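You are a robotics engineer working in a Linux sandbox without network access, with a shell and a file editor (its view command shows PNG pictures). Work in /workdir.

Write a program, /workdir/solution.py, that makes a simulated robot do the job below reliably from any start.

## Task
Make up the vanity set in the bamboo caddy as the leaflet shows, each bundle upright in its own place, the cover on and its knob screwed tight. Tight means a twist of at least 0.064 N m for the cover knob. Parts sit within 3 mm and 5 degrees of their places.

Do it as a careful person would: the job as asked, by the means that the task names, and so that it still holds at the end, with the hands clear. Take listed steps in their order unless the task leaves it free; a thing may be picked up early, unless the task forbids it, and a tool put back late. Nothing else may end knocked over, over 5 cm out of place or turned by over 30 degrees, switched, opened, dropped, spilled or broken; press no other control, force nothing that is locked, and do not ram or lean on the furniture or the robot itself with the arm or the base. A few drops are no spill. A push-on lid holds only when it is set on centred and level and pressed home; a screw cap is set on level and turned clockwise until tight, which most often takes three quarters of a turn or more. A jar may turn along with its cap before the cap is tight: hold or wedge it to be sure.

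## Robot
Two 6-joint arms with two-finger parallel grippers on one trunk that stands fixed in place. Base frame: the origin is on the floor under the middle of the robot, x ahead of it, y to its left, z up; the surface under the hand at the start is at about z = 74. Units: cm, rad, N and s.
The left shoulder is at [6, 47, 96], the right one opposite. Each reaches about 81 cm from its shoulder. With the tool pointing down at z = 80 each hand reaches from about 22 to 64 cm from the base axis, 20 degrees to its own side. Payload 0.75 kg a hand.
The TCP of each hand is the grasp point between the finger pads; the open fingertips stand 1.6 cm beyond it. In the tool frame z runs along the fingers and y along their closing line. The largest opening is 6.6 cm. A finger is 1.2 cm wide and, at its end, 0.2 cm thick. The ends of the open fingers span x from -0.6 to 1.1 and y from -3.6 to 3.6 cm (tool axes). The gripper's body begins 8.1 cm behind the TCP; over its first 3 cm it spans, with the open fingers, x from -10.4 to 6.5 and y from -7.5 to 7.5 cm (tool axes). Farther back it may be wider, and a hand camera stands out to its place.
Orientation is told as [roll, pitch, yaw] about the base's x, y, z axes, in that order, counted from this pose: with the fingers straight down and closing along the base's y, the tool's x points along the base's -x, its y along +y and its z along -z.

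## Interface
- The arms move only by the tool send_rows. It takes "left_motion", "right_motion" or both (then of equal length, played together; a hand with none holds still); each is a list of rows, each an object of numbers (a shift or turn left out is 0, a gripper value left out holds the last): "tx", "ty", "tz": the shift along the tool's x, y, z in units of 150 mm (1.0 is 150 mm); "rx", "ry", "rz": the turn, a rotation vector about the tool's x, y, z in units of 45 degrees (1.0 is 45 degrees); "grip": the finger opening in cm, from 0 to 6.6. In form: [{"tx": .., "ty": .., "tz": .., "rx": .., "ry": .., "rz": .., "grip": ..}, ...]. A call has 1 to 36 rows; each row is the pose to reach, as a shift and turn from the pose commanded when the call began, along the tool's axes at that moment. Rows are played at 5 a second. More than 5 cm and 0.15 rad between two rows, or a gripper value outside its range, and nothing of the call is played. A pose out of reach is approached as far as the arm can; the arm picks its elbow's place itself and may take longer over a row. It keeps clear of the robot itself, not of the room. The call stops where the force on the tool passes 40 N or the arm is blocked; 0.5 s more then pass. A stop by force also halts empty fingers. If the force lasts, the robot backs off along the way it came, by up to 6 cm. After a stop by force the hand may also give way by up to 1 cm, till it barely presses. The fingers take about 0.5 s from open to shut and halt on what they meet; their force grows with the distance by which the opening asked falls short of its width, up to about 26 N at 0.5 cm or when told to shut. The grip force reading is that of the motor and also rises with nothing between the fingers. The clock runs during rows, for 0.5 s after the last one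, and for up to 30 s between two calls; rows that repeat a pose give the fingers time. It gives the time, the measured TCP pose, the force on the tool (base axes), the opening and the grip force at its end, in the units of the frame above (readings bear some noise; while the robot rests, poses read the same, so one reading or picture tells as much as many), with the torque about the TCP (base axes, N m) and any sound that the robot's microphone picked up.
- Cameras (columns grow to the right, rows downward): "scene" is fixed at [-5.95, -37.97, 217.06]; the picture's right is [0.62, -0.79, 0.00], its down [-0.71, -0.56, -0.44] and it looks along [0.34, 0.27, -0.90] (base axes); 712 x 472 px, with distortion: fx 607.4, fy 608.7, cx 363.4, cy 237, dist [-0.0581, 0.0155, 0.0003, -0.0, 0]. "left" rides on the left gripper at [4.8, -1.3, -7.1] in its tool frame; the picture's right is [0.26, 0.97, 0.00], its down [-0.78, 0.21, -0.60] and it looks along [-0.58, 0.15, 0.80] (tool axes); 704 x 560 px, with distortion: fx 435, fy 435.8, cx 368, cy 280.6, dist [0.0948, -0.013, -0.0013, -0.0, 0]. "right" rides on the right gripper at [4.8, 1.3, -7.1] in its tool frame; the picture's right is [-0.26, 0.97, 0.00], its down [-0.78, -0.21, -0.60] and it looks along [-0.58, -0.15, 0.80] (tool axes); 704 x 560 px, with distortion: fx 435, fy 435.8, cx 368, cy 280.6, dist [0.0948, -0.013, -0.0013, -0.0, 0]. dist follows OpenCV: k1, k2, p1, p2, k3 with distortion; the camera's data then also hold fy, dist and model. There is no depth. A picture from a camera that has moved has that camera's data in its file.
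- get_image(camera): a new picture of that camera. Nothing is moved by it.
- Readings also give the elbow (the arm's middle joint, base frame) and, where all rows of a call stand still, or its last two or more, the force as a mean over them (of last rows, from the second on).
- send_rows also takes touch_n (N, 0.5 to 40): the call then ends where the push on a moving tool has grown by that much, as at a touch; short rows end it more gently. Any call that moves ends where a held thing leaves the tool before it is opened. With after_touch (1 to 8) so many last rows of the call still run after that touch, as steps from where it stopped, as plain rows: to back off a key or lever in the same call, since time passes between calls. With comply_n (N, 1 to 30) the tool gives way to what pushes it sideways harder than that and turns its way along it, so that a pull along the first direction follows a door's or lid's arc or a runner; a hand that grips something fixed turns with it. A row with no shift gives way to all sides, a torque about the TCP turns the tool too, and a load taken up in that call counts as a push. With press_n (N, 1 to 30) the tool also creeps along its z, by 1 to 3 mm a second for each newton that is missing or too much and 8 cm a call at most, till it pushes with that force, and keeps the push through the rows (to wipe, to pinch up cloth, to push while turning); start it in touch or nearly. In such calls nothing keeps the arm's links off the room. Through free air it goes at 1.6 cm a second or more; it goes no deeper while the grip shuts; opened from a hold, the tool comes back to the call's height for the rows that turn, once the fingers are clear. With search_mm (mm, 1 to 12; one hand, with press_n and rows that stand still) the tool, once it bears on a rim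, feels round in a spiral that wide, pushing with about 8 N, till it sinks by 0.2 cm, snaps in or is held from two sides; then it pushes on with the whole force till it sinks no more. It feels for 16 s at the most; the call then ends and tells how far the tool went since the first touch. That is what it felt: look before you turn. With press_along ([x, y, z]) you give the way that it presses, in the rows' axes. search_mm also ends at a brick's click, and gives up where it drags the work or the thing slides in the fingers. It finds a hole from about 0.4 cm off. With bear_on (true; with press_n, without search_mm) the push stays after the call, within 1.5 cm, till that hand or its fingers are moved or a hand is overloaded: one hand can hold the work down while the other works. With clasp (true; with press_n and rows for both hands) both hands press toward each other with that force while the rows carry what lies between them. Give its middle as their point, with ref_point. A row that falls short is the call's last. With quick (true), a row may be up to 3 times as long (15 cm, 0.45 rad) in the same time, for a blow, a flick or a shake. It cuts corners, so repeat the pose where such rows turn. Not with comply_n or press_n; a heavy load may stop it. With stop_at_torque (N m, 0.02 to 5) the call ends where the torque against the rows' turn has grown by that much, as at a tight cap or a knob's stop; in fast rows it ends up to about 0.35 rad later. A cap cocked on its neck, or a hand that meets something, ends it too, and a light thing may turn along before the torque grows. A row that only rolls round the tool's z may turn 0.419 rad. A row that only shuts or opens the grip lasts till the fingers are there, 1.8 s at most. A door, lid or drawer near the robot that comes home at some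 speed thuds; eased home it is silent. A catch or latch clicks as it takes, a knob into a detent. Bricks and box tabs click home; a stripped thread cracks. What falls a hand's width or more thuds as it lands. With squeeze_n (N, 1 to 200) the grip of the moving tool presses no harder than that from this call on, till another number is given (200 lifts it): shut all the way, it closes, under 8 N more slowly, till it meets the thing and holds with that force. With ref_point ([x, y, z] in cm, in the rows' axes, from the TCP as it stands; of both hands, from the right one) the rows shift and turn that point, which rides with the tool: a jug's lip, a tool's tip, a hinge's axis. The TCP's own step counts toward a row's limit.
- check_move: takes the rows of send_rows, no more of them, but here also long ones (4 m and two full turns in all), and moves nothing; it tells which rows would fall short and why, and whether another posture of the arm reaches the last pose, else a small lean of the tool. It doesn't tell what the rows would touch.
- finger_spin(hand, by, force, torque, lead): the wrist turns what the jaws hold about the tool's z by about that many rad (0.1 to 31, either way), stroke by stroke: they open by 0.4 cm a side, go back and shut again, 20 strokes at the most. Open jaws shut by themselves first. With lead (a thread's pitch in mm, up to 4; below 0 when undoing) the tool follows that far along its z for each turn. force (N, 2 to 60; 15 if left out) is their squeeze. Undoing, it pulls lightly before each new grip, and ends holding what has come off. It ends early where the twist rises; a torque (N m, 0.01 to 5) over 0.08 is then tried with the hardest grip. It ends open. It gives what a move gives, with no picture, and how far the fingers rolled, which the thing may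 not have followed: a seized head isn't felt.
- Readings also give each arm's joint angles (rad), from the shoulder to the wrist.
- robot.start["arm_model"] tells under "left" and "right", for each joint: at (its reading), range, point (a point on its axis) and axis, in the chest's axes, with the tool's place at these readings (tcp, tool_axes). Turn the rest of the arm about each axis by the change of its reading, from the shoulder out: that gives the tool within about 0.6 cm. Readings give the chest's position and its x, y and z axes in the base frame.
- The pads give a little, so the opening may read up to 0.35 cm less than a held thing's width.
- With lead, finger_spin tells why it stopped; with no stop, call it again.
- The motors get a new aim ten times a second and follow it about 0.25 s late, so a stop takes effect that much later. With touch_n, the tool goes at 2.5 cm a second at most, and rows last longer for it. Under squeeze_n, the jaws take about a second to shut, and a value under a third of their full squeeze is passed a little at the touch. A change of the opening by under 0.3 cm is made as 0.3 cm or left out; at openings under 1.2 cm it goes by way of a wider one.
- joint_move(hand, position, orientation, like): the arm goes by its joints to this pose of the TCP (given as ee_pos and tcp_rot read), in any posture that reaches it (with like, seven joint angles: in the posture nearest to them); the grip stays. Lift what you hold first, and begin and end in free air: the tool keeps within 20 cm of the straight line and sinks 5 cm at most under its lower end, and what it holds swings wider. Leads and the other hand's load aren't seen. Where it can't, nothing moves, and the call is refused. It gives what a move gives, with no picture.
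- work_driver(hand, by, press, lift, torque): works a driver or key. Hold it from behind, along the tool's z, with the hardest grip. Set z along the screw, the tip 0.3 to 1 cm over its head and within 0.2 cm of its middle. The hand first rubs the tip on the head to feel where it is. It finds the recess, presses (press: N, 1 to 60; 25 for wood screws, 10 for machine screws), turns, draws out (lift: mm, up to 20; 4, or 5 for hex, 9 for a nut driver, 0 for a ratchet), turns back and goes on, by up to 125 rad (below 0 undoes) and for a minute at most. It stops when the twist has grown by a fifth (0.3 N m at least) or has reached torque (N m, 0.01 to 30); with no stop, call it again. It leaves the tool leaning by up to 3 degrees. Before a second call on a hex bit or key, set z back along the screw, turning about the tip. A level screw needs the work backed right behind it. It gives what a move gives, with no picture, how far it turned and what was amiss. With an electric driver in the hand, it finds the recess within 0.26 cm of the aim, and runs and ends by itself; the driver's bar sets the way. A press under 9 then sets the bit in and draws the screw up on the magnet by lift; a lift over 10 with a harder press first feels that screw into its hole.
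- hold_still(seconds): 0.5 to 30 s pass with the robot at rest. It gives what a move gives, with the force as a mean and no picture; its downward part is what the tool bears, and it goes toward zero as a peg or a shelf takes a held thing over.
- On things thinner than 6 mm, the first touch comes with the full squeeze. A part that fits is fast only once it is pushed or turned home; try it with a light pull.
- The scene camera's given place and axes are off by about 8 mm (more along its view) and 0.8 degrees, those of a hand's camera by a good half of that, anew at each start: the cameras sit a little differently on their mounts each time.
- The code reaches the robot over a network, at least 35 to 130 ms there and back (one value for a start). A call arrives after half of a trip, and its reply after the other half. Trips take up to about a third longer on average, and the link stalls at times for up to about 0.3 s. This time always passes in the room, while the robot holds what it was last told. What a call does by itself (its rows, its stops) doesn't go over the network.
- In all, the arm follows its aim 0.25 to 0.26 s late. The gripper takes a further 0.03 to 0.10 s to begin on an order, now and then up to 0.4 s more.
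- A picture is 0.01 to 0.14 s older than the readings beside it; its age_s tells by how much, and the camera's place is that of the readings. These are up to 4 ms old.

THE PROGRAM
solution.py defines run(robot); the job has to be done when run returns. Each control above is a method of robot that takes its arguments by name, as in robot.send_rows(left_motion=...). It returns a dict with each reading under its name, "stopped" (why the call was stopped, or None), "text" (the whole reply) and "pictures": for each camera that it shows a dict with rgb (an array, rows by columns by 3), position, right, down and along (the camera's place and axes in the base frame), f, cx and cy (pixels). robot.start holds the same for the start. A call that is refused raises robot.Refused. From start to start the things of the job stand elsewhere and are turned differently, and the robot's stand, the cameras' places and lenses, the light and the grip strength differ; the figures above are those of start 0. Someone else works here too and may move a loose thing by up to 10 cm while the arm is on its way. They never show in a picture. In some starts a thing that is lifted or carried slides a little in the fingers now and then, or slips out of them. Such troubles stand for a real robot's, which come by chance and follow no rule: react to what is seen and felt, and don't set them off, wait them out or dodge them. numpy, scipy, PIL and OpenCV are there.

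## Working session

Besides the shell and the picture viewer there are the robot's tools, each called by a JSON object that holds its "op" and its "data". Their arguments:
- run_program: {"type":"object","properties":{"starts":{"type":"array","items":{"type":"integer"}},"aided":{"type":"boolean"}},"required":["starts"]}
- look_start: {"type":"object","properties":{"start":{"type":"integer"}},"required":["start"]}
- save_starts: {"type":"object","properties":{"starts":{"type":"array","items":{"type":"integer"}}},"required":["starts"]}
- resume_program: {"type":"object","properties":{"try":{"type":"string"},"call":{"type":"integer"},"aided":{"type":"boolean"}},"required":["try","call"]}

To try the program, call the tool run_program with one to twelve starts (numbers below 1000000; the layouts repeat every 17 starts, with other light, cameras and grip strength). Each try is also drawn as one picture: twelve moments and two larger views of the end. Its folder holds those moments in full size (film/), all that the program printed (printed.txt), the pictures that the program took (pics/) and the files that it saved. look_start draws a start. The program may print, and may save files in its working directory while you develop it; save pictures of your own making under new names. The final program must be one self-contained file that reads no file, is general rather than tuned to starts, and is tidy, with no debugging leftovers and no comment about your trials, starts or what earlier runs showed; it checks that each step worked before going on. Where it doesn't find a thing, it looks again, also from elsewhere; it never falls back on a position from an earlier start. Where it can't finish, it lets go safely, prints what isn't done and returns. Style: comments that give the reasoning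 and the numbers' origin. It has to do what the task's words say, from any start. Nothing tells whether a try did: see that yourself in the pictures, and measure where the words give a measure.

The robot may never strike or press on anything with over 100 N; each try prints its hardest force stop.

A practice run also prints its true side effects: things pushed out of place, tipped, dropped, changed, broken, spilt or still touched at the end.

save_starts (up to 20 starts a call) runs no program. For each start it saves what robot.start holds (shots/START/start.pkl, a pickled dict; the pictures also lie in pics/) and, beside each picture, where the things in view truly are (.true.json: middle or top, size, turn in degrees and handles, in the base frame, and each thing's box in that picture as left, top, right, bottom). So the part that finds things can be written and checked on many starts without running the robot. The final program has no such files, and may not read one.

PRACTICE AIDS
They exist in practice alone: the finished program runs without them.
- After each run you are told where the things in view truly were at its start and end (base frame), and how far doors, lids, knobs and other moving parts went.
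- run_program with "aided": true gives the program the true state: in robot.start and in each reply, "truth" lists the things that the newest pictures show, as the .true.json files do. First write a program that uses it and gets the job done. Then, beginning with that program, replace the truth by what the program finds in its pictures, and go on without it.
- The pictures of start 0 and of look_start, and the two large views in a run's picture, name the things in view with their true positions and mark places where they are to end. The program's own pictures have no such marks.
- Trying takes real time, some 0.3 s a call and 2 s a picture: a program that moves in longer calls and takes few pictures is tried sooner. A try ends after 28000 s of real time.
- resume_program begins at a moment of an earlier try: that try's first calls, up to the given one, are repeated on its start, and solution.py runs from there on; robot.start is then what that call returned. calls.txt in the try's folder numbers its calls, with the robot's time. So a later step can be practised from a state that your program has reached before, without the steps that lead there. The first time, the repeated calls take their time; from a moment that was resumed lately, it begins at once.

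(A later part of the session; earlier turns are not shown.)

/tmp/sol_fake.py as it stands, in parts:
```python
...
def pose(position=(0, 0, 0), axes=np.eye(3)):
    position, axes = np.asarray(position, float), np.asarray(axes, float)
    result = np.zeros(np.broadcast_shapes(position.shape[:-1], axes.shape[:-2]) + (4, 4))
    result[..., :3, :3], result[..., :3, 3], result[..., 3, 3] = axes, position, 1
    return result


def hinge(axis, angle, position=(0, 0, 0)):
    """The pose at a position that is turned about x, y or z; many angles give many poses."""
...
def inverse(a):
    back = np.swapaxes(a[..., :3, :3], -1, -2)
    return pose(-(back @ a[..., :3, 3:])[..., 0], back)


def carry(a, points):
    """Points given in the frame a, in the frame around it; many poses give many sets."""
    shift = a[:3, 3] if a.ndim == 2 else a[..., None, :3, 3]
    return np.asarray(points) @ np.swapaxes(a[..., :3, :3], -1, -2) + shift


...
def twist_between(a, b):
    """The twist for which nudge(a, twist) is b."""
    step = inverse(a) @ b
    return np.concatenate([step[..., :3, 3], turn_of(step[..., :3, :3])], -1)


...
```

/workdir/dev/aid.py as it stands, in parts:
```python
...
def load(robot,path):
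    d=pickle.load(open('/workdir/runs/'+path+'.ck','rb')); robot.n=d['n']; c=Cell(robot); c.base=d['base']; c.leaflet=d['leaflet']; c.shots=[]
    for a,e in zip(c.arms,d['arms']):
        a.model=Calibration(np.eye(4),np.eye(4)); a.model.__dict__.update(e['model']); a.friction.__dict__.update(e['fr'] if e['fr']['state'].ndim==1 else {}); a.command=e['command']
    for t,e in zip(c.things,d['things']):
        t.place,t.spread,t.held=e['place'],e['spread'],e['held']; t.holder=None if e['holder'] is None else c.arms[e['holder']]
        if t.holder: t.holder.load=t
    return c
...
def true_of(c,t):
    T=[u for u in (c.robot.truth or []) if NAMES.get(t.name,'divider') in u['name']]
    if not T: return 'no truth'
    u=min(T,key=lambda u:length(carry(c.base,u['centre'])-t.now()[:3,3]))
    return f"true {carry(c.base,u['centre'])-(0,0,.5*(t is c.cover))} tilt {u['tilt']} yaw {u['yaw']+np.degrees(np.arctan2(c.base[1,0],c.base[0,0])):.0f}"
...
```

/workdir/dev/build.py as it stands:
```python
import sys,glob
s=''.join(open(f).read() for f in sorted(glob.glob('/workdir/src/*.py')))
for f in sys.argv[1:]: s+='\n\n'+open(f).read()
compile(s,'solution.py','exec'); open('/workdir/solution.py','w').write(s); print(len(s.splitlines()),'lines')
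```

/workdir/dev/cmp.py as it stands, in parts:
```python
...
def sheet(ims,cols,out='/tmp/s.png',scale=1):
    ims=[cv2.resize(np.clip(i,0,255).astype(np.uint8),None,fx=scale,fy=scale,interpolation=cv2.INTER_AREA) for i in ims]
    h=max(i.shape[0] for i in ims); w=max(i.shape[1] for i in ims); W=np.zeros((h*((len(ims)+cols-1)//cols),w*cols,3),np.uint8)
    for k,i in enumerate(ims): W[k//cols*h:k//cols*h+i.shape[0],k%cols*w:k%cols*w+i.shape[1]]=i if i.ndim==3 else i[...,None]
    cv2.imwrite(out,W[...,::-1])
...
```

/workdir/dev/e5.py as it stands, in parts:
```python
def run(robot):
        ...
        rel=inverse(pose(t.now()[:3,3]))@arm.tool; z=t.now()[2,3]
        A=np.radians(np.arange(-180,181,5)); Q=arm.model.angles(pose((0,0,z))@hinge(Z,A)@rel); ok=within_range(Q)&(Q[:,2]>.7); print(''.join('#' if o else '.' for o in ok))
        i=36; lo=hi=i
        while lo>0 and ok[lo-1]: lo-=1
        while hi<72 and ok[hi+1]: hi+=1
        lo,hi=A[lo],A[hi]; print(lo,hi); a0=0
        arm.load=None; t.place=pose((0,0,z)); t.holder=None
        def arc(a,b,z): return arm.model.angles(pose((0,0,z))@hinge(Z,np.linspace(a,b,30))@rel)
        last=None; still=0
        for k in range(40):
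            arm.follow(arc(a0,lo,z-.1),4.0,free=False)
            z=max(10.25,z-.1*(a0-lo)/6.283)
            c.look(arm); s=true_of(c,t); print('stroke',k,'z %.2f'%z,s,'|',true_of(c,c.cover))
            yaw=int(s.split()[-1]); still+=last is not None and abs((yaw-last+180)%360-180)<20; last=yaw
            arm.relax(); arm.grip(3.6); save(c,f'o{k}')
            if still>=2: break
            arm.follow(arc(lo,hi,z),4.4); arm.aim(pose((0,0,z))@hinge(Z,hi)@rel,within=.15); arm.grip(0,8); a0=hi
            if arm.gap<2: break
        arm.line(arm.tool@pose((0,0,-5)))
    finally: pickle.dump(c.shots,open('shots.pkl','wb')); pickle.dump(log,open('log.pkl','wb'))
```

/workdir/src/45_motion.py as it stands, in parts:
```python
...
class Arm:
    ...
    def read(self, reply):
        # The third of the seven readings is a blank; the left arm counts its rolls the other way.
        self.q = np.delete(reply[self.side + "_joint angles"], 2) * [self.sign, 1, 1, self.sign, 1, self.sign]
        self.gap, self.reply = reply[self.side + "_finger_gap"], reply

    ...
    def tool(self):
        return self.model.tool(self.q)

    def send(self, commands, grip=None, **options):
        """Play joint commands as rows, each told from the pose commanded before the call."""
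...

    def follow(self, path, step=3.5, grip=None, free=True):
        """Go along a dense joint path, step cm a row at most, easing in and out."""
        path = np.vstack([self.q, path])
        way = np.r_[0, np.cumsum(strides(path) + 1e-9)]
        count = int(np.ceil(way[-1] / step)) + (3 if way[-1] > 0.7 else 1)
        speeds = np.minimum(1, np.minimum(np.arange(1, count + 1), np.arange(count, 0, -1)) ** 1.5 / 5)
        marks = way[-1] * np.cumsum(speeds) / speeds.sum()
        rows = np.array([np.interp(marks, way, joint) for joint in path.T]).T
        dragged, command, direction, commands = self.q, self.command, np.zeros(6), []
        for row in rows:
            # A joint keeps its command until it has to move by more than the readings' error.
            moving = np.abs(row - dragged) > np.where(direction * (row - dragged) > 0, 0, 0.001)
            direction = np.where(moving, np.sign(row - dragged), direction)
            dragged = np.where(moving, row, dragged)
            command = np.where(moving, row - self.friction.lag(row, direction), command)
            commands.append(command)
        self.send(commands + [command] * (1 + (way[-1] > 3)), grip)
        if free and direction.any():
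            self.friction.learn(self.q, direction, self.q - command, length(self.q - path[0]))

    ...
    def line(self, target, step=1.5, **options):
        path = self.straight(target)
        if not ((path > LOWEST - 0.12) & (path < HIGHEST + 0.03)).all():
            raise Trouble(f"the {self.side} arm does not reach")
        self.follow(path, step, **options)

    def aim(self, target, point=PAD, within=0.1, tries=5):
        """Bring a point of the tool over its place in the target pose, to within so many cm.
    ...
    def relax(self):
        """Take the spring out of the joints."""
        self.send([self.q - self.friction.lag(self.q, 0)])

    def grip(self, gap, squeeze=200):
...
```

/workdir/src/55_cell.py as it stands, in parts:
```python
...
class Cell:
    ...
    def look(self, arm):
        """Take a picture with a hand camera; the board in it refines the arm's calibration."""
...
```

View /workdir/runs/014_start3/film.png

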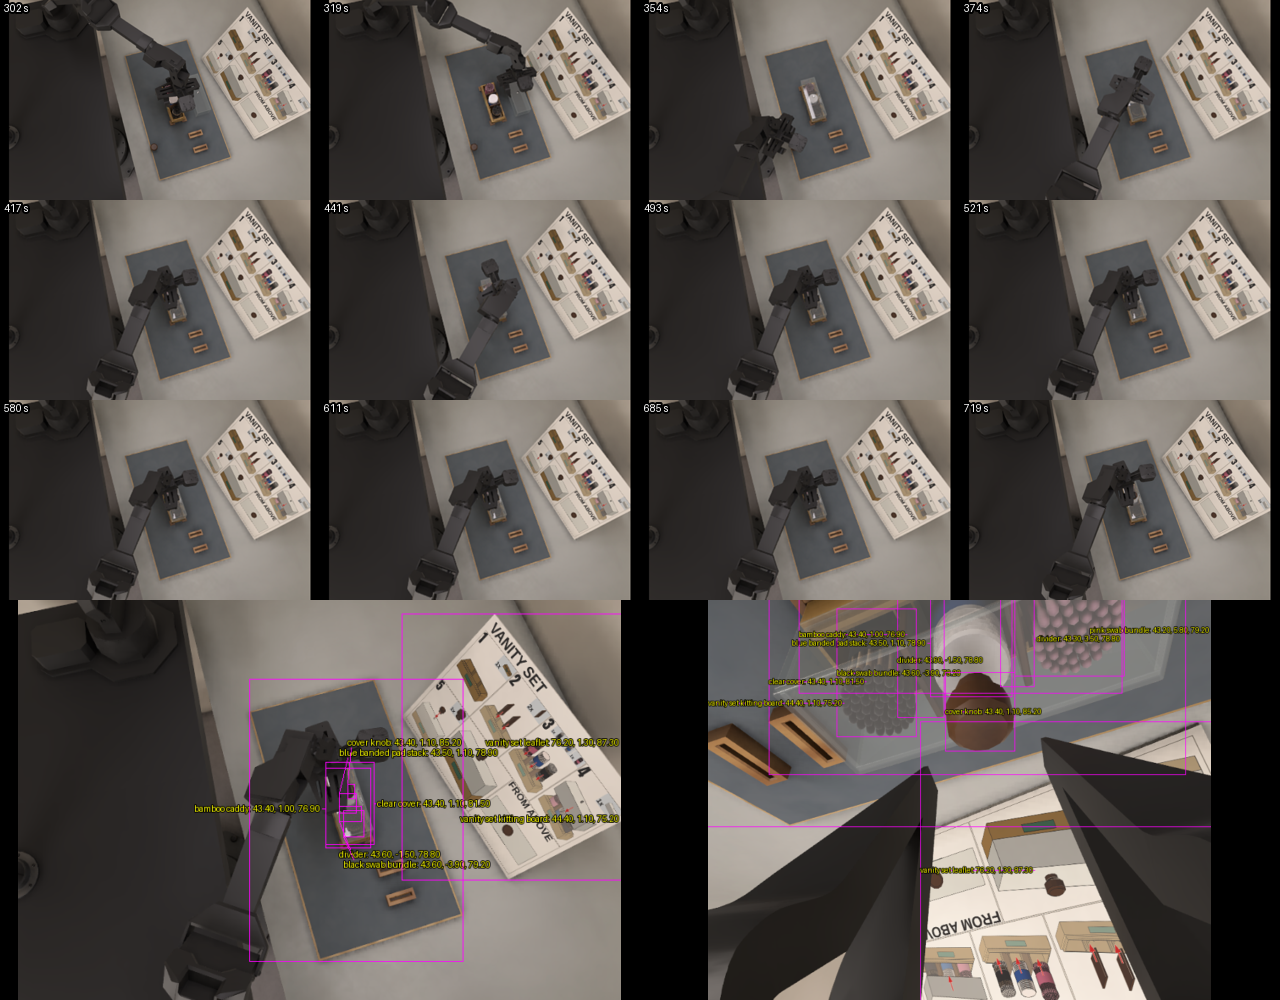

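```bash
cd /workdir && python3 - <<'EOF'
import re
p='src/45_motion.py'; s=open(p).read()
s=s.replace("def follow(self, path, step=3.5, grip=None, free=True):","def follow(self, path, step=3.5, grip=None, free=True, **options):")
s=s.replace("self.send(commands + [command] * (1 + (way[-1] > 3)), grip)","self.send(commands + [command] * (1 + (way[-1] > 3)), grip, **options)")
open(p,'w').write(s)
p='dev/e5.py'; s=open(p).read()
a=s.index("        last=None; still=0"); b=s.index("        arm.line(arm.tool@pose((0,0,-5)))")
s=s[:a]+'''        last=None; still=0
        def back():
            arm.relax(); arm.grip(3.6); a=twist_between(pose(axes=rel[:3,:3]),pose(axes=arm.tool[:3,:3])); now=(rel[:3,:3]@a[3:])[2]
            arm.follow(arc(now,hi,z),4.4); arm.aim(pose((0,0,z))@hinge(Z,hi)@rel,within=.15)
        for k in range(40):
            try: arm.follow(arc(a0,lo,z-.1),4.0,free=False,stop_at_torque=(.06,.1,.08)[k%3])
            except Trouble as e: print('STOP',(.06,.1,.08)[k%3],arm.reply['stopped'])
            z=max(10.25,z-.1*(a0-lo)/6.283)
            c.look(arm); s=true_of(c,t); print('stroke',k,'z %.2f'%z,s,'|',true_of(c,c.cover))
            yaw=int(s.split()[-1]); still+=last is not None and abs((yaw-last+180)%360-180)<8 and z<10.33; last=yaw
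            back(); a0=hi
            if still>=3: break
            arm.grip(0,10)
            if arm.gap<2: break
        for sq in (8,12,16,20,200):
            arm.grip(0,sq); print('SQ',sq)
            for a,b in zip(np.linspace(hi,hi-1,6),np.linspace(hi,hi-1,6)[1:]): arm.follow(arc(a,b,z),2.0,free=False)
            c.look(arm); print('ladder',sq,true_of(c,t),'|',true_of(c,c.cover)); back()
'''+s[b:]
open(p,'w').write(s)
EOF
python3 dev/build.py dev/aid.py dev/e5.py
```

```text
1494 lines
```

{"op": "resume_program", "data": {"try": "009_start3", "call": 170, "aided": true}}

```text
start 3: the program ran to its end; ended at 877 s after 284 calls; force stops 0; side effects: none; picture: runs/015_start3/film.png
truly, at the start (base frame, cm): divider middle [49.2, -13.7, 78.5], turned -87.0 degrees; divider middle [49.6, -19.7, 78.5], turned -87.0 degrees; pink swab bundle middle [30.6, 12.2, 78.6], turned 175.0 degrees; blue banded pad stack middle [57.4, 17.7, 78.3], turned 51.0 degrees; black swab bundle middle [46.4, 17.7, 78.6], turned -122.0 degrees; clear cover middle [53.9, 1.6, 78.3], turned -87.0 degrees; cover knob middle [31.9, -15.0, 76.2], turned 95.0 degrees; bamboo caddy middle [43.4, 1.0, 76.9], turned -87.0 degrees; vanity set kitting board middle [44.4, 1.0, 75.2], turned -87.0 degrees
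truly, at the end (base frame, cm): divider middle [43.3, 3.4, 78.8], turned -87.0 degrees; divider middle [43.6, -1.6, 78.8], turned -87.0 degrees; pink swab bundle middle [43.1, 5.7, 79.2], turned 61.0 degrees; blue banded pad stack middle [43.5, 1.0, 78.9], turned -12.0 degrees; black swab bundle middle [43.7, -3.9, 79.2], turned 88.0 degrees; clear cover middle [43.5, 0.9, 81.5], turned -87.0 degrees; cover knob middle [43.5, 0.9, 85.2], turned -177.0 degrees; bamboo caddy middle [43.4, 0.9, 76.9], turned -87.0 degrees; vanity set kitting board middle [44.4, 1.0, 75.2], turned -87.0 degrees; vanity set leaflet middle [76.2, 1.3, 87.3], turned -75.0 degrees
3 10.51]
     #433 r n2 lag[  0   7 -18  10   9  -8] F[-5. -5.  0.] M[ 0.05 -0.1  -0.05] gap 2.60 gf 20.0 [-0.21  0.03 10.51]
SQ 20
     #434 r n9 lag[ -5  24  -8  14  -5 -23] F[ 6.  7. -1.] M[0.04 0.   0.27] gap 2.65 gf 20.1 [-0.37 -0.16 10.51]
     #435 r n9 lag[ -2  19  -3  19 -10 -35] F[ 4.  5. -0.] M[ 0.   -0.02  0.22] gap 2.58 gf 19.0 [-0.57 -0.26 10.75]
     #436 r n10 lag[ -1  18  -6  15 -11 -18] F[ 6.  7. -0.] M[0.01 0.01 0.08] gap 2.46 gf 16.0 [-0.62 -0.19 10.84]
     #437 r n9 lag[ -1  17 -12  14  -6 -26] F[6. 8. 0.] M[-0.02 -0.04  0.13] gap 2.25 gf 15.8 [-0.66 -0.09 11.09]
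     #438 r n10 lag[ -1  10   1  14 -20 -35] F[4. 5. 0.] M[-0.02 -0.11  0.38] gap 2.14 gf 18.3 [-0.63 -0.05 11.19]
ladder 20 true [ 0.55 -0.93 10.9 ] tilt 6 yaw -90 | true [ 0.37 -0.62  6.7 ] tilt 6 yaw 0
     #440 r n1 lag[ -3  10  -6   7   1 -13] F[2. 2. 1.] M[-0.18 -0.05  0.07] gap 2.14 gf 18.9 [-0.63 -0.05 11.19]
     #441 r n3 lag[ -5  10   2  11  -6 -13] F[ 4.  5. -0.] M[-0.08  0.06  0.03] gap 3.63 gf 0.0 [-0.53 -0.07 10.96]
     #442 r n14 lag[ 4 -4 -1  7 -2 -5] F[-5. -5. -0.] M[-0.01 -0.06 -0.05] gap 3.63 gf 0.1 [-0.25 -0.14 10.59]
     #443 r n3 lag[  2   3 -12   9   5  -5] F[-5. -5.  0.] M[-0.02  0.   -0.03] gap 2.60 gf 25.2 [-0.24 -0.06 10.52]
     #444 r n2 lag[  2   3 -12   9   5  -5] F[-5. -6.  0.] M[ 0.    0.04 -0.05] gap 2.60 gf 24.7 [-0.24 -0.06 10.52]
SQ 200
     #445 r n9 lag[ -4  26 -13  10   1 -28] F[ 7.  7. -1.] M[ 0.02 -0.04  0.31] gap 2.65 gf 25.5 [-0.3  -0.12 10.51]
     #446 r n9 lag[ -2  28 -17  10  -1 -26] F[ 6.  6. -1.] M[ 0.01 -0.03  0.22] gap 2.62 gf 25.2 [-0.49 -0.06 10.6 ]
     #447 r n9 lag[ -5  18   2   9  -7 -32] F[ 6.  6. -1.] M[-0.07 -0.06  0.42] gap 2.60 gf 25.0 [-0.14 -0.07 10.54]
     #448 r n9 lag[ -5  17   2  13 -14 -25] F[ 4.  3. -1.] M[ 0.05 -0.18  0.29] gap 2.65 gf 25.2 [-0.25  0.   10.63]
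     #449 r n9 lag[ -5  19  -1  10 -11 -24] F[ 4.  4. -1.] M[ 0.08 -0.06  0.21] gap 2.60 gf 25.2 [-0.25  0.05 10.65]
ladder 200 true [ 0.18 -0.31 10.4 ] tilt 2 yaw -90 | true [ 0.09 -0.2   6.2 ] tilt 2 yaw 0
     #451 r n1 lag[-2 10 -6  6  1 -9] F[1. 1. 0.] M[-0.08  0.02  0.08] gap 2.60 gf 25.3 [-0.23  0.08 10.65]
     #452 r n3 lag[-2 10 -6 13  1 -9] F[-1. -0. -1.] M[ 0.05 -0.07  0.01] gap 3.61 gf 0.0 [-0.31 -0.01 10.65]
     #453 r n14 lag[ 3  0 -7  6  1 -3] F[-4. -6.  0.] M[ 0.01 -0.02 -0.02] gap 3.61 gf 0.0 [-0.17 -0.03 10.53]
     #454 r n9 lag[ -1  25  -3  13  -8 -18] F[ 4.  5. -1.] M[ 0.01 -0.12  0.03] gap 3.61 gf 0.1 [ 1.62  0.67 15.3 ]
```

```bash
cd /workdir && grep -B2 '^stroke' runs/015_start3/printed.txt | grep -v '^--' | grep -v 'n3 lag\|n2 lag'| cut -c1-170; sed -n '/^SQ 8/,/^SQ 20/p' runs/015_start3/printed.txt | cut -c1-150
```

```text
-0.8726646259971648 1.0471975511965976
     #220 r n13 lag[ -6  -5  -1   5   4 -16] F[-3. -7.  1.] M[ 0.13 -0.01  0.09] gap 2.65 gf 9.0 [-0.05  0.24 11.21]
stroke 0 z 10.85 true [-0.09  0.11 10.9 ] tilt 0 yaw 221 | true [-0.09  0.11  6.1 ] tilt 0 yaw 0
     #227 r n23 lag[ -4  -1  -5   1   6 -11] F[-3. -5.  0.] M[ 0.01 -0.05  0.09] gap 2.69 gf 9.0 [-0.11  0.2  11.11]
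stroke 1 z 10.82 true [-0.09  0.11 10.9 ] tilt 0 yaw 111 | true [-0.09  0.11  6.1 ] tilt 0 yaw 0
     #234 r n23 lag[-5  1 -6 -1  8 -7] F[-4. -7.  1.] M[ 0.03 -0.04  0.1 ] gap 2.67 gf 8.6 [ 0.04  0.28 10.99]
stroke 2 z 10.79 true [-0.09  0.11 10.8 ] tilt 0 yaw 3 | true [-0.09  0.11  6.1 ] tilt 0 yaw 0
     #241 r n23 lag[-4 -5  3  0  4 -4] F[-2. -6.  0.] M[0.07 0.03 0.05] gap 2.67 gf 9.3 [-0.01  0.15 11.13]
stroke 3 z 10.76 true [ 0.   0.  10.8] tilt 0 yaw 252 | true [0.  0.  6.1] tilt 0 yaw 0
     #248 r n23 lag[ -5   4 -13   3  13 -11] F[-4. -7. -0.] M[ 0.02 -0.09  0.03] gap 2.71 gf 8.9 [-0.02  0.23 11.  ]
stroke 4 z 10.73 true [ 0.   0.  10.8] tilt 0 yaw 142 | true [0.  0.  6.1] tilt 0 yaw 0
     #255 r n23 lag[ -7  -2  -6   5   5 -14] F[-4. -5.  0.] M[-0.03  0.01  0.12] gap 2.67 gf 8.5 [-0.04  0.31 11.08]
stroke 5 z 10.70 true [-0.09  0.11 10.7 ] tilt 0 yaw 37 | true [-0.09  0.11  6.1 ] tilt 0 yaw 0
     #264 r n23 lag[0 0 0 0 0 0] F[-4. -6. -1.] M[ 0.11 -0.06 -0.05] gap 2.69 gf 9.6 [-0.1   0.13 11.26]
STOP 0.06 stopped in row 22 (right hand): the torque grew by the amount asked; the commanded pose is now the measured one
stroke 6 z 10.67 true [-0.09  0.11 10.7 ] tilt 0 yaw -73 | true [-0.09  0.11  6.1 ] tilt 0 yaw 0
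     #274 r n23 lag[-2 -8  2 -4 -2 -6] F[-4. -7.  1.] M[ 0.1  -0.05  0.05] gap 2.69 gf 10.1 [-0.08  0.11 11.01]
stroke 7 z 10.64 true [-0.09  0.2  10.7 ] tilt 0 yaw 178 | true [0.01 0.2  6.1 ] tilt 0 yaw 0
     #282 r n23 lag[ -7 -13   6  -2  -7 -10] F[-3. -7.  1.] M[ 0.12 -0.01  0.08] gap 2.67 gf 9.5 [ 0.01  0.26 11.05]
stroke 8 z 10.61 true [ 0.   0.  10.7] tilt 0 yaw 68 | true [0.  0.  6.1] tilt 0 yaw 0
     #289 r n23 lag[ -5 -11   9  -2  -8  -5] F[-4. -6. -0.] M[ 0.03 -0.08  0.07] gap 2.69 gf 9.3 [-0.04  0.13 10.83]
stroke 9 z 10.58 true [-0.1   0.01 10.6 ] tilt 0 yaw -43 | true [-0.1   0.01  6.1 ] tilt 0 yaw 0
     #296 r n23 lag[ -6 -18  22   1 -20  -4] F[-2. -5. -0.] M[-0.05  0.02  0.06] gap 2.69 gf 9.7 [-0.01  0.19 10.83]
stroke 10 z 10.55 true [ 0.   0.  10.6] tilt 0 yaw 208 | true [0.  0.  6.1] tilt 0 yaw 0
     #303 r n23 lag[ -3 -11   7  -4  -8  -4] F[ 1. -1.  1.] M[-0.08  0.09  0.06] gap 2.67 gf 9.7 [-0.13  0.12 10.86]
stroke 11 z 10.51 true [-0.1   0.01 10.6 ] tilt 0 yaw 99 | true [-0.1   0.01  6.1 ] tilt 0 yaw 0
     #310 r n23 lag[ -4 -14  16  -3 -12  -3] F[-2. -6. -0.] M[ 0.02 -0.01  0.06] gap 2.69 gf 9.3 [ 0.02  0.15 10.76]
stroke 12 z 10.48 true [ 0.   0.  10.5] tilt 0 yaw -12 | true [0.  0.  6.1] tilt 0 yaw 0
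     #318 r n23 lag[ -5 -12   7  -4  -5  -4] F[-4. -5. -0.] M[ 0.15 -0.06  0.08] gap 2.69 gf 9.8 [ 0.06  0.15 10.85]
stroke 13 z 10.45 true [-0.01 -0.1  10.5 ] tilt 0 yaw 238 | true [-0.01 -0.1   6.1 ] tilt 0 yaw 0
     #325 r n23 lag[ -7 -17  19  -3 -17  -9] F[-3. -5.  0.] M[0.08 0.01 0.06] gap 2.65 gf 9.6 [ 0.06  0.24 10.82]
stroke 14 z 10.42 true [ 0.   0.  10.5] tilt 0 yaw 128 | true [0.  0.  6.1] tilt 0 yaw 0
     #332 r n23 lag[ -7 -13   4   2  -4 -13] F[-4. -7.  2.] M[ 0.14 -0.01  0.07] gap 2.69 gf 9.5 [ 0.02  0.22 10.92]
stroke 15 z 10.39 true [ 0.   0.  10.4] tilt 0 yaw 19 | true [0.  0.  6.1] tilt 0 yaw 0
     #339 r n23 lag[ -6 -14  16   0 -14 -12] F[-3. -6.  0.] M[ 0.04 -0.06  0.07] gap 2.69 gf 9.3 [-0.04  0.12 10.62]
stroke 16 z 10.36 true [ 0.   0.  10.4] tilt 0 yaw -91 | true [0.  0.  6.1] tilt 0 yaw 0
     #346 r n23 lag[ -4 -10   5  -1  -2 -10] F[-4. -6. -0.] M[ 0.13 -0.04  0.1 ] gap 2.65 gf 9.7 [-0.09  0.03 10.62]
stroke 17 z 10.33 true [-0.1   0.01 10.4 ] tilt 0 yaw 159 | true [-0.1   0.01  6.1 ] tilt 0 yaw 0
     #353 r n23 lag[ -5 -17  20  -3 -16  -5] F[-4. -6. -1.] M[ 0.04 -0.02  0.08] gap 2.69 gf 9.4 [-0.09  0.07 10.62]
stroke 18 z 10.30 true [-0.1   0.01 10.4 ] tilt 0 yaw 49 | true [-0.1   0.01  6.1 ] tilt 0 yaw 0
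     #360 r n23 lag[ -6 -16  19  -3 -17  -8] F[-3. -4.  0.] M[0.01 0.04 0.06] gap 2.69 gf 9.1 [-0.02  0.17 10.5 ]
stroke 19 z 10.27 true [-0.1   0.01 10.3 ] tilt 0 yaw -61 | true [-0.1   0.01  6.1 ] tilt 0 yaw 0
     #367 r n23 lag[0 0 0 0 0 0] F[-4. -4. -1.] M[ 0.02 -0.1  -0.07] gap 2.65 gf 9.7 [-0.12 -0.09 10.57]
STOP 0.08 stopped in row 5 (right hand): the torque grew by the amount asked; the commanded pose is now the measured one
stroke 20 z 10.25 true [ 0.   0.  10.3] tilt 0 yaw -78 | true [0.  0.  6.1] tilt 0 yaw 1
     #375 r n23 lag[0 0 0 0 0 0] F[-4. -4.  0.] M[ 0.03 -0.06 -0.14] gap 2.67 gf 9.0 [-0.29 -0.1  10.63]
STOP 0.06 stopped in row 7 (right hand): the torque grew by the amount asked; the commanded pose is now the measured one
stroke 21 z 10.25 true [-0.01 -0.1  10.4 ] tilt 1 yaw -85 | true [0.  0.  6.2] tilt 1 yaw 1
     #387 r n23 lag[-15  -1 -14  -2  -3 -20] F[2. 2. 2.] M[-0.14  0.07  0.04] gap 2.14 gf 10.0 [ 0.12  0.83 10.86]
stroke 22 z 10.25 true [-0.03 -0.6  10.5 ] tilt 5 yaw -90 | true [-0.02 -0.3   6.3 ] tilt 5 yaw 0
     #394 r n23 lag[0 0 0 0 0 0] F[-5. -6. -0.] M[-0.01 -0.05 -0.13] gap 2.67 gf 10.0 [-0.08 -0.06 10.63]
STOP 0.08 stopped in row 3 (right hand): the torque grew by the amount asked; the commanded pose is now the measured one
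stroke 23 z 10.25 true [ 0.   0.  10.5] tilt 0 yaw -89 | true [0.  0.  6.3] tilt 0 yaw 0
SQ 8
     #401 r n9 lag[ -7  25 -12  12   2 -20] F[ 6.  6. -0.] M[-0.01  0.02  0.18] gap 2.71 gf 8.2 [-0.29 -0.07 10.67]
     #402 r n9 lag[ -9  23  -8  15   2 -24] F[ 7.  6. -2.] M[0.01 0.07 0.12] gap 2.69 gf 7.5 [-0.19 -0.   10.66]
     #403 r n9 lag[ -9  22  -5  14  -3 -19] F[ 5.  4. -1.] M[-0.04  0.02  0.2 ] gap 2.69 gf 7.5 [-0.18  0.05 10.62]
     #404 r n9 lag[ -7  22  -6  15  -7 -24] F[ 6.  6. -1.] M[-0.01 -0.02  0.16] gap 2.71 gf 8.2 [-0.34  0.07 10.68]
     #405 r n9 lag[ -6  16   4  12  -8 -16] F[ 3.  2. -2.] M[-0.06  0.03  0.06] gap 2.67 gf 7.8 [-0.2 -0.1 10.7]
ladder 8 true [-0.01 -0.2  10.4 ] tilt 1 yaw -90 | true [-0.01 -0.1   6.2 ] tilt 1 yaw 0
     #407 r n1 lag[ -6   8   1   8 -11  -9] F[4. 5. 0.] M[-0.05  0.02 -0.02] gap 2.67 gf 6.6 [-0.15  0.1  10.72]
     #408 r n3 lag[ -6   8   8  14 -11 -14] F[2. 2. 0.] M[ 0.04 -0.02  0.02] gap 3.56 gf 0.1 [-0.07 -0.11 10.47]
     #409 r n14 lag[ 2 -3 -3  6  3 -2] F[-6. -4. -0.] M[-0.02 -0.07 -0.06] gap 3.56 gf 0.0 [-0.21 -0.13 10.67]
     #410 r n3 lag[ 2 -3 -3  8  3 -5] F[-3. -2.  1.] M[-0.03 -0.03 -0.03] gap 2.62 gf 11.5 [-0.24 -0.16 10.68]
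     #411 r n2 lag[ 2 -3 -3  8  3 -5] F[-3. -2.  0.] M[-0.01 -0.07 -0.1 ] gap 2.62 gf 12.7 [-0.24 -0.16 10.68]
SQ 12
     #412 r n9 lag[ -4  16   3  12 -13 -23] F[ 6.  7. -0.] M[0.   0.01 0.26] gap 2.67 gf 13.1 [-0.38 -0.11 10.76]
     #413 r n9 lag[ -8  21  -5  14  -5 -23] F[ 6.  6. -1.] M[0.02 0.   0.13] gap 2.67 gf 13.3 [-0.23  0.05 10.67]
     #414 r n9 lag[ -9  22  -7  17  -3 -30] F[ 5.  5. -1.] M[-0.05  0.1   0.25] gap 2.65 gf 12.2 [-0.23  0.09 10.69]
     #415 r n9 lag[ -7  15   3  15 -12 -28] F[ 3.  3. -1.] M[ 0.07 -0.17  0.18] gap 2.69 gf 13.1 [-0.22  0.04 10.78]
     #416 r n9 lag[-10  19  -8  19  -1 -26] F[ 5.  5. -1.] M[-0.03  0.05  0.06] gap 2.65 gf 12.5 [-0.19  0.14 10.83]
ladder 12 true [ 0.09 -0.11 10.4 ] tilt 1 yaw -91 | true [ 0.09 -0.11  6.2 ] tilt 1 yaw -1
     #418 r n1 lag[ -4  13  -8  11  -2 -11] F[1. 1. 0.] M[-0.13 -0.06  0.04] gap 2.65 gf 12.9 [-0.26  0.23 10.81]
     #419 r n3 lag[ -4  11  -8   9  -2 -13] F[-0.  0. -0.] M[-0.01  0.    0.01] gap 3.63 gf 0.0 [-0.25  0.27 10.93]
     #420 r n14 lag[ 1 -8  6  8 -6 -5] F[-4. -4.  0.] M[ 0.02 -0.04 -0.07] gap 3.63 gf 0.2 [-0.15  0.01 10.73]
     #421 r n3 lag[ 1 -3 -2  8  1 -5] F[-5. -6.  0.] M[ 0.   -0.04 -0.05] gap 2.62 gf 14.1 [-0.15 -0.01 10.67]
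     #422 r n2 lag[ 1 -3 -2  8  1 -5] F[-6. -7. -0.] M[ 0.02 -0.05 -0.03] gap 2.62 gf 13.9 [-0.15 -0.01 10.67]
SQ 16
     #423 r n9 lag[ -5  24 -11   9  -2 -20] F[ 5.  6. -1.] M[-0.05  0.02  0.21] gap 2.67 gf 15.6 [-0.36 -0.08 10.62]
     #424 r n9 lag[ -9  22  -9  18  -3 -25] F[6. 6. 0.] M[-0.03  0.05  0.04] gap 2.65 gf 15.3 [-0.28  0.03 10.68]
     #425 r n9 lag[ -8  18   0  13  -8 -24] F[ 5.  5. -0.] M[-0.05  0.07  0.24] gap 2.65 gf 14.5 [-0.2   0.02 10.65]
     #426 r n9 lag[ -8  17  -2  11  -8 -23] F[ 4.  4. -0.] M[-0.03  0.09  0.14] gap 2.69 gf 15.4 [-0.18  0.1  10.74]
     #427 r n9 lag[ -8  21 -10  15  -4 -27] F[5. 6. 0.] M[ 0.04 -0.02  0.09] gap 2.62 gf 14.3 [-0.27  0.15 10.73]
ladder 16 true [ 0.09 -0.11 10.3 ] tilt 1 yaw -90 | true [ 0.1  -0.01  6.1 ] tilt 1 yaw 0
     #429 r n1 lag[-3 10 -6  6  2 -9] F[ 2.  2. -0.] M[-0.06  0.03  0.05] gap 2.62 gf 14.5 [-0.27  0.16 10.73]
     #430 r n3 lag[-3 10 -6 11  4 -9] F[ 2.  1. -2.] M[ 0.02 -0.05 -0.02] gap 3.63 gf 0.1 [-0.29  0.07 10.72]
     #431 r n14 lag[ 2  0 -6  8  0 -8] F[-5. -4.  0.] M[ 0.   -0.02 -0.05] gap 3.63 gf 0.1 [-0.24 -0.04 10.55]
     #432 r n3 lag[  0   7 -18  10   9  -8] F[-5. -6.  1.] M[-0.01 -0.1  -0.05] gap 2.60 gf 19.5 [-0.21  0.03 10.51]
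     #433 r n2 lag[  0   7 -18  10   9  -8] F[-5. -5.  0.] M[ 0.05 -0.1  -0.05] gap 2.60 gf 20.0 [-0.21  0.03 10.51]
SQ 20
```

```bash
cd /workdir && export OMP_NUM_THREADS=1 OPENBLAS_NUM_THREADS=1 && cat > /tmp/a.py <<'EOF'
import sys; sys.path.insert(0,'/workdir/dev')
from cmp import *
ims=[]
for st in range(17):
    T=json.load(open(f'shots/{st}/pics/000_scene.true.json'))['things']; cad=[t for t in T if 'caddy' in t['name']][0]
    B=inverse(hinge(Z,np.radians(cad['yaw']),[*cad['centre'][:2],74.9])); s=f"{st:2d} cad({cad['centre'][0]:.0f},{cad['centre'][1]:.0f},{cad['centre'][2]},{cad['yaw']:.0f})"
    for k in ('pink','blue','black','clear','knob','leaflet'):
        for t in T:
            if k in t['name']:
                p=carry(B,t['centre']); s+=f" {k[:3]}({p[0]:.0f},{p[1]:.0f},{p[2]:.1f}"+(f",t{t['tilt']}" if t['tilt'] else '')+(f",y{(t['yaw']-cad['yaw']+90)%180-90:.0f}" if t['tilt'] or k in('clear','leaflet') else '')+')'
    print(s)
    d=pickle.load(open(f'shots/{st}/start.pkl','rb')); ims.append(d['pictures']['scene']['rgb'])
sheet(ims[:9],3,'/tmp/s.png',.72); sheet(ims[9:],3,'/tmp/s2.png',.72)
EOF
python3 /tmp/a.py
```

```text
 0 cad(44,-6,76.9,-95) pin(-25,0,3.7) blu(17,19,1.4,t80,y-2) bla(10,-8,3.7) cle(2,14,3.4,y-15) kno(-16,-4,1.3)
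 1 cad(51,2,76.9,-96) pin(-15,-8,3.7) blu(-19,21,0.9,t90,y1) bla(-7,-14,3.7) cle(8,15,3.4,y5) kno(19,-9,1.3)
 2 cad(52,-5,76.9,-84) pin(-7,-12,3.7) blu(-18,9,3.4) bla(-19,-8,3.7) cle(-4,11,3.4,y-20) kno(7,-11,1.3)
 3 cad(43,1,76.9,-87) pin(-12,-12,3.7) blu(-16,15,3.4) bla(-17,4,3.7) cle(-0,11,3.4,y0) kno(15,-12,1.3)
 4 cad(46,-7,76.9,-94) pin(-23,-4,3.7) blu(-16,10,3.4) bla(7,-13,3.7) cle(-0,15,3.4,y19) kno(-3,-12,1.3)
 5 cad(46,5,76.9,-91) pin(5,-10,3.7) blu(-20,13,3.4) bla(-24,-11,3.7) cle(-4,15,3.4,y34) kno(-18,-15,0.4)
 6 cad(44,2,76.9,-88) pin(-35,-5,0.9,t90,y-86) blu(4,21,2.5) bla(-18,-10,3.7) cle(-9,16,3.4,y-27) kno(24,-3,1.3)
 7 cad(44,-6,76.9,-86) pin(-6,-9,3.7) blu(14,15,3.4) bla(15,-6,3.7) cle(-3,12,3.4,y-8) kno(26,3,1.3)
 8 cad(46,11,76.9,-84) pin(-10,-20,0.9,t90,y-2) blu(-34,11,1.0,t90,y-88) bla(4,-9,3.7) cle(28,12,3.2,t8,y84) kno(18,-1,1.3)
 9 cad(51,-6,76.9,-91) pin(-7,-9,3.7) blu(-18,11,3.4) bla(-26,3,3.7) cle(4,10,3.4,y10) kno(12,-5,1.3)
10 cad(49,-8,76.9,-95) pin(-35,-4,0.9,t90,y-86) blu(-22,9,3.4) bla(-18,-8,3.7) cle(7,14,3.4,y-22) kno(12,-12,1.3)
11 cad(43,3,76.9,-87) pin(-22,0,3.7) blu(17,16,3.4) bla(2,-12,3.7) cle(-14,13,3.4,y19) kno(30,1,0.4)
12 cad(54,-6,76.9,-87) pin(-11,-20,0.9,t90,y-3) blu(-19,19,2.5) bla(1,-8,3.7) cle(1,12,3.4,y-27) kno(-17,-12,1.3)
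13 cad(42,7,76.9,-93) pin(-18,1,3.7) blu(-13,11,3.4) bla(-13,-13,3.7) cle(16,16,3.4,y-25) kno(-3,-8,1.3)
14 cad(39,8,76.9,-87) pin(-21,2,3.7) blu(0,22,0.9,t90,y4) bla(-17,-8,3.7) cle(-0,11,3.4,y0) kno(16,-2,1.3)
15 cad(41,5,76.9,-95) pin(-23,-4,3.7) blu(-14,15,3.4) bla(8,-13,3.7) cle(-0,10,3.4,y0) kno(16,-1,1.3) lea(8,36,12.4,y-17)
16 cad(42,-1,76.9,-88) pin(-14,4,3.7) blu(-14,14,3.4) bla(-16,-10,3.7) cle(5,16,3.4,y6) kno(15,-19,0.4,t180,y-31)
```

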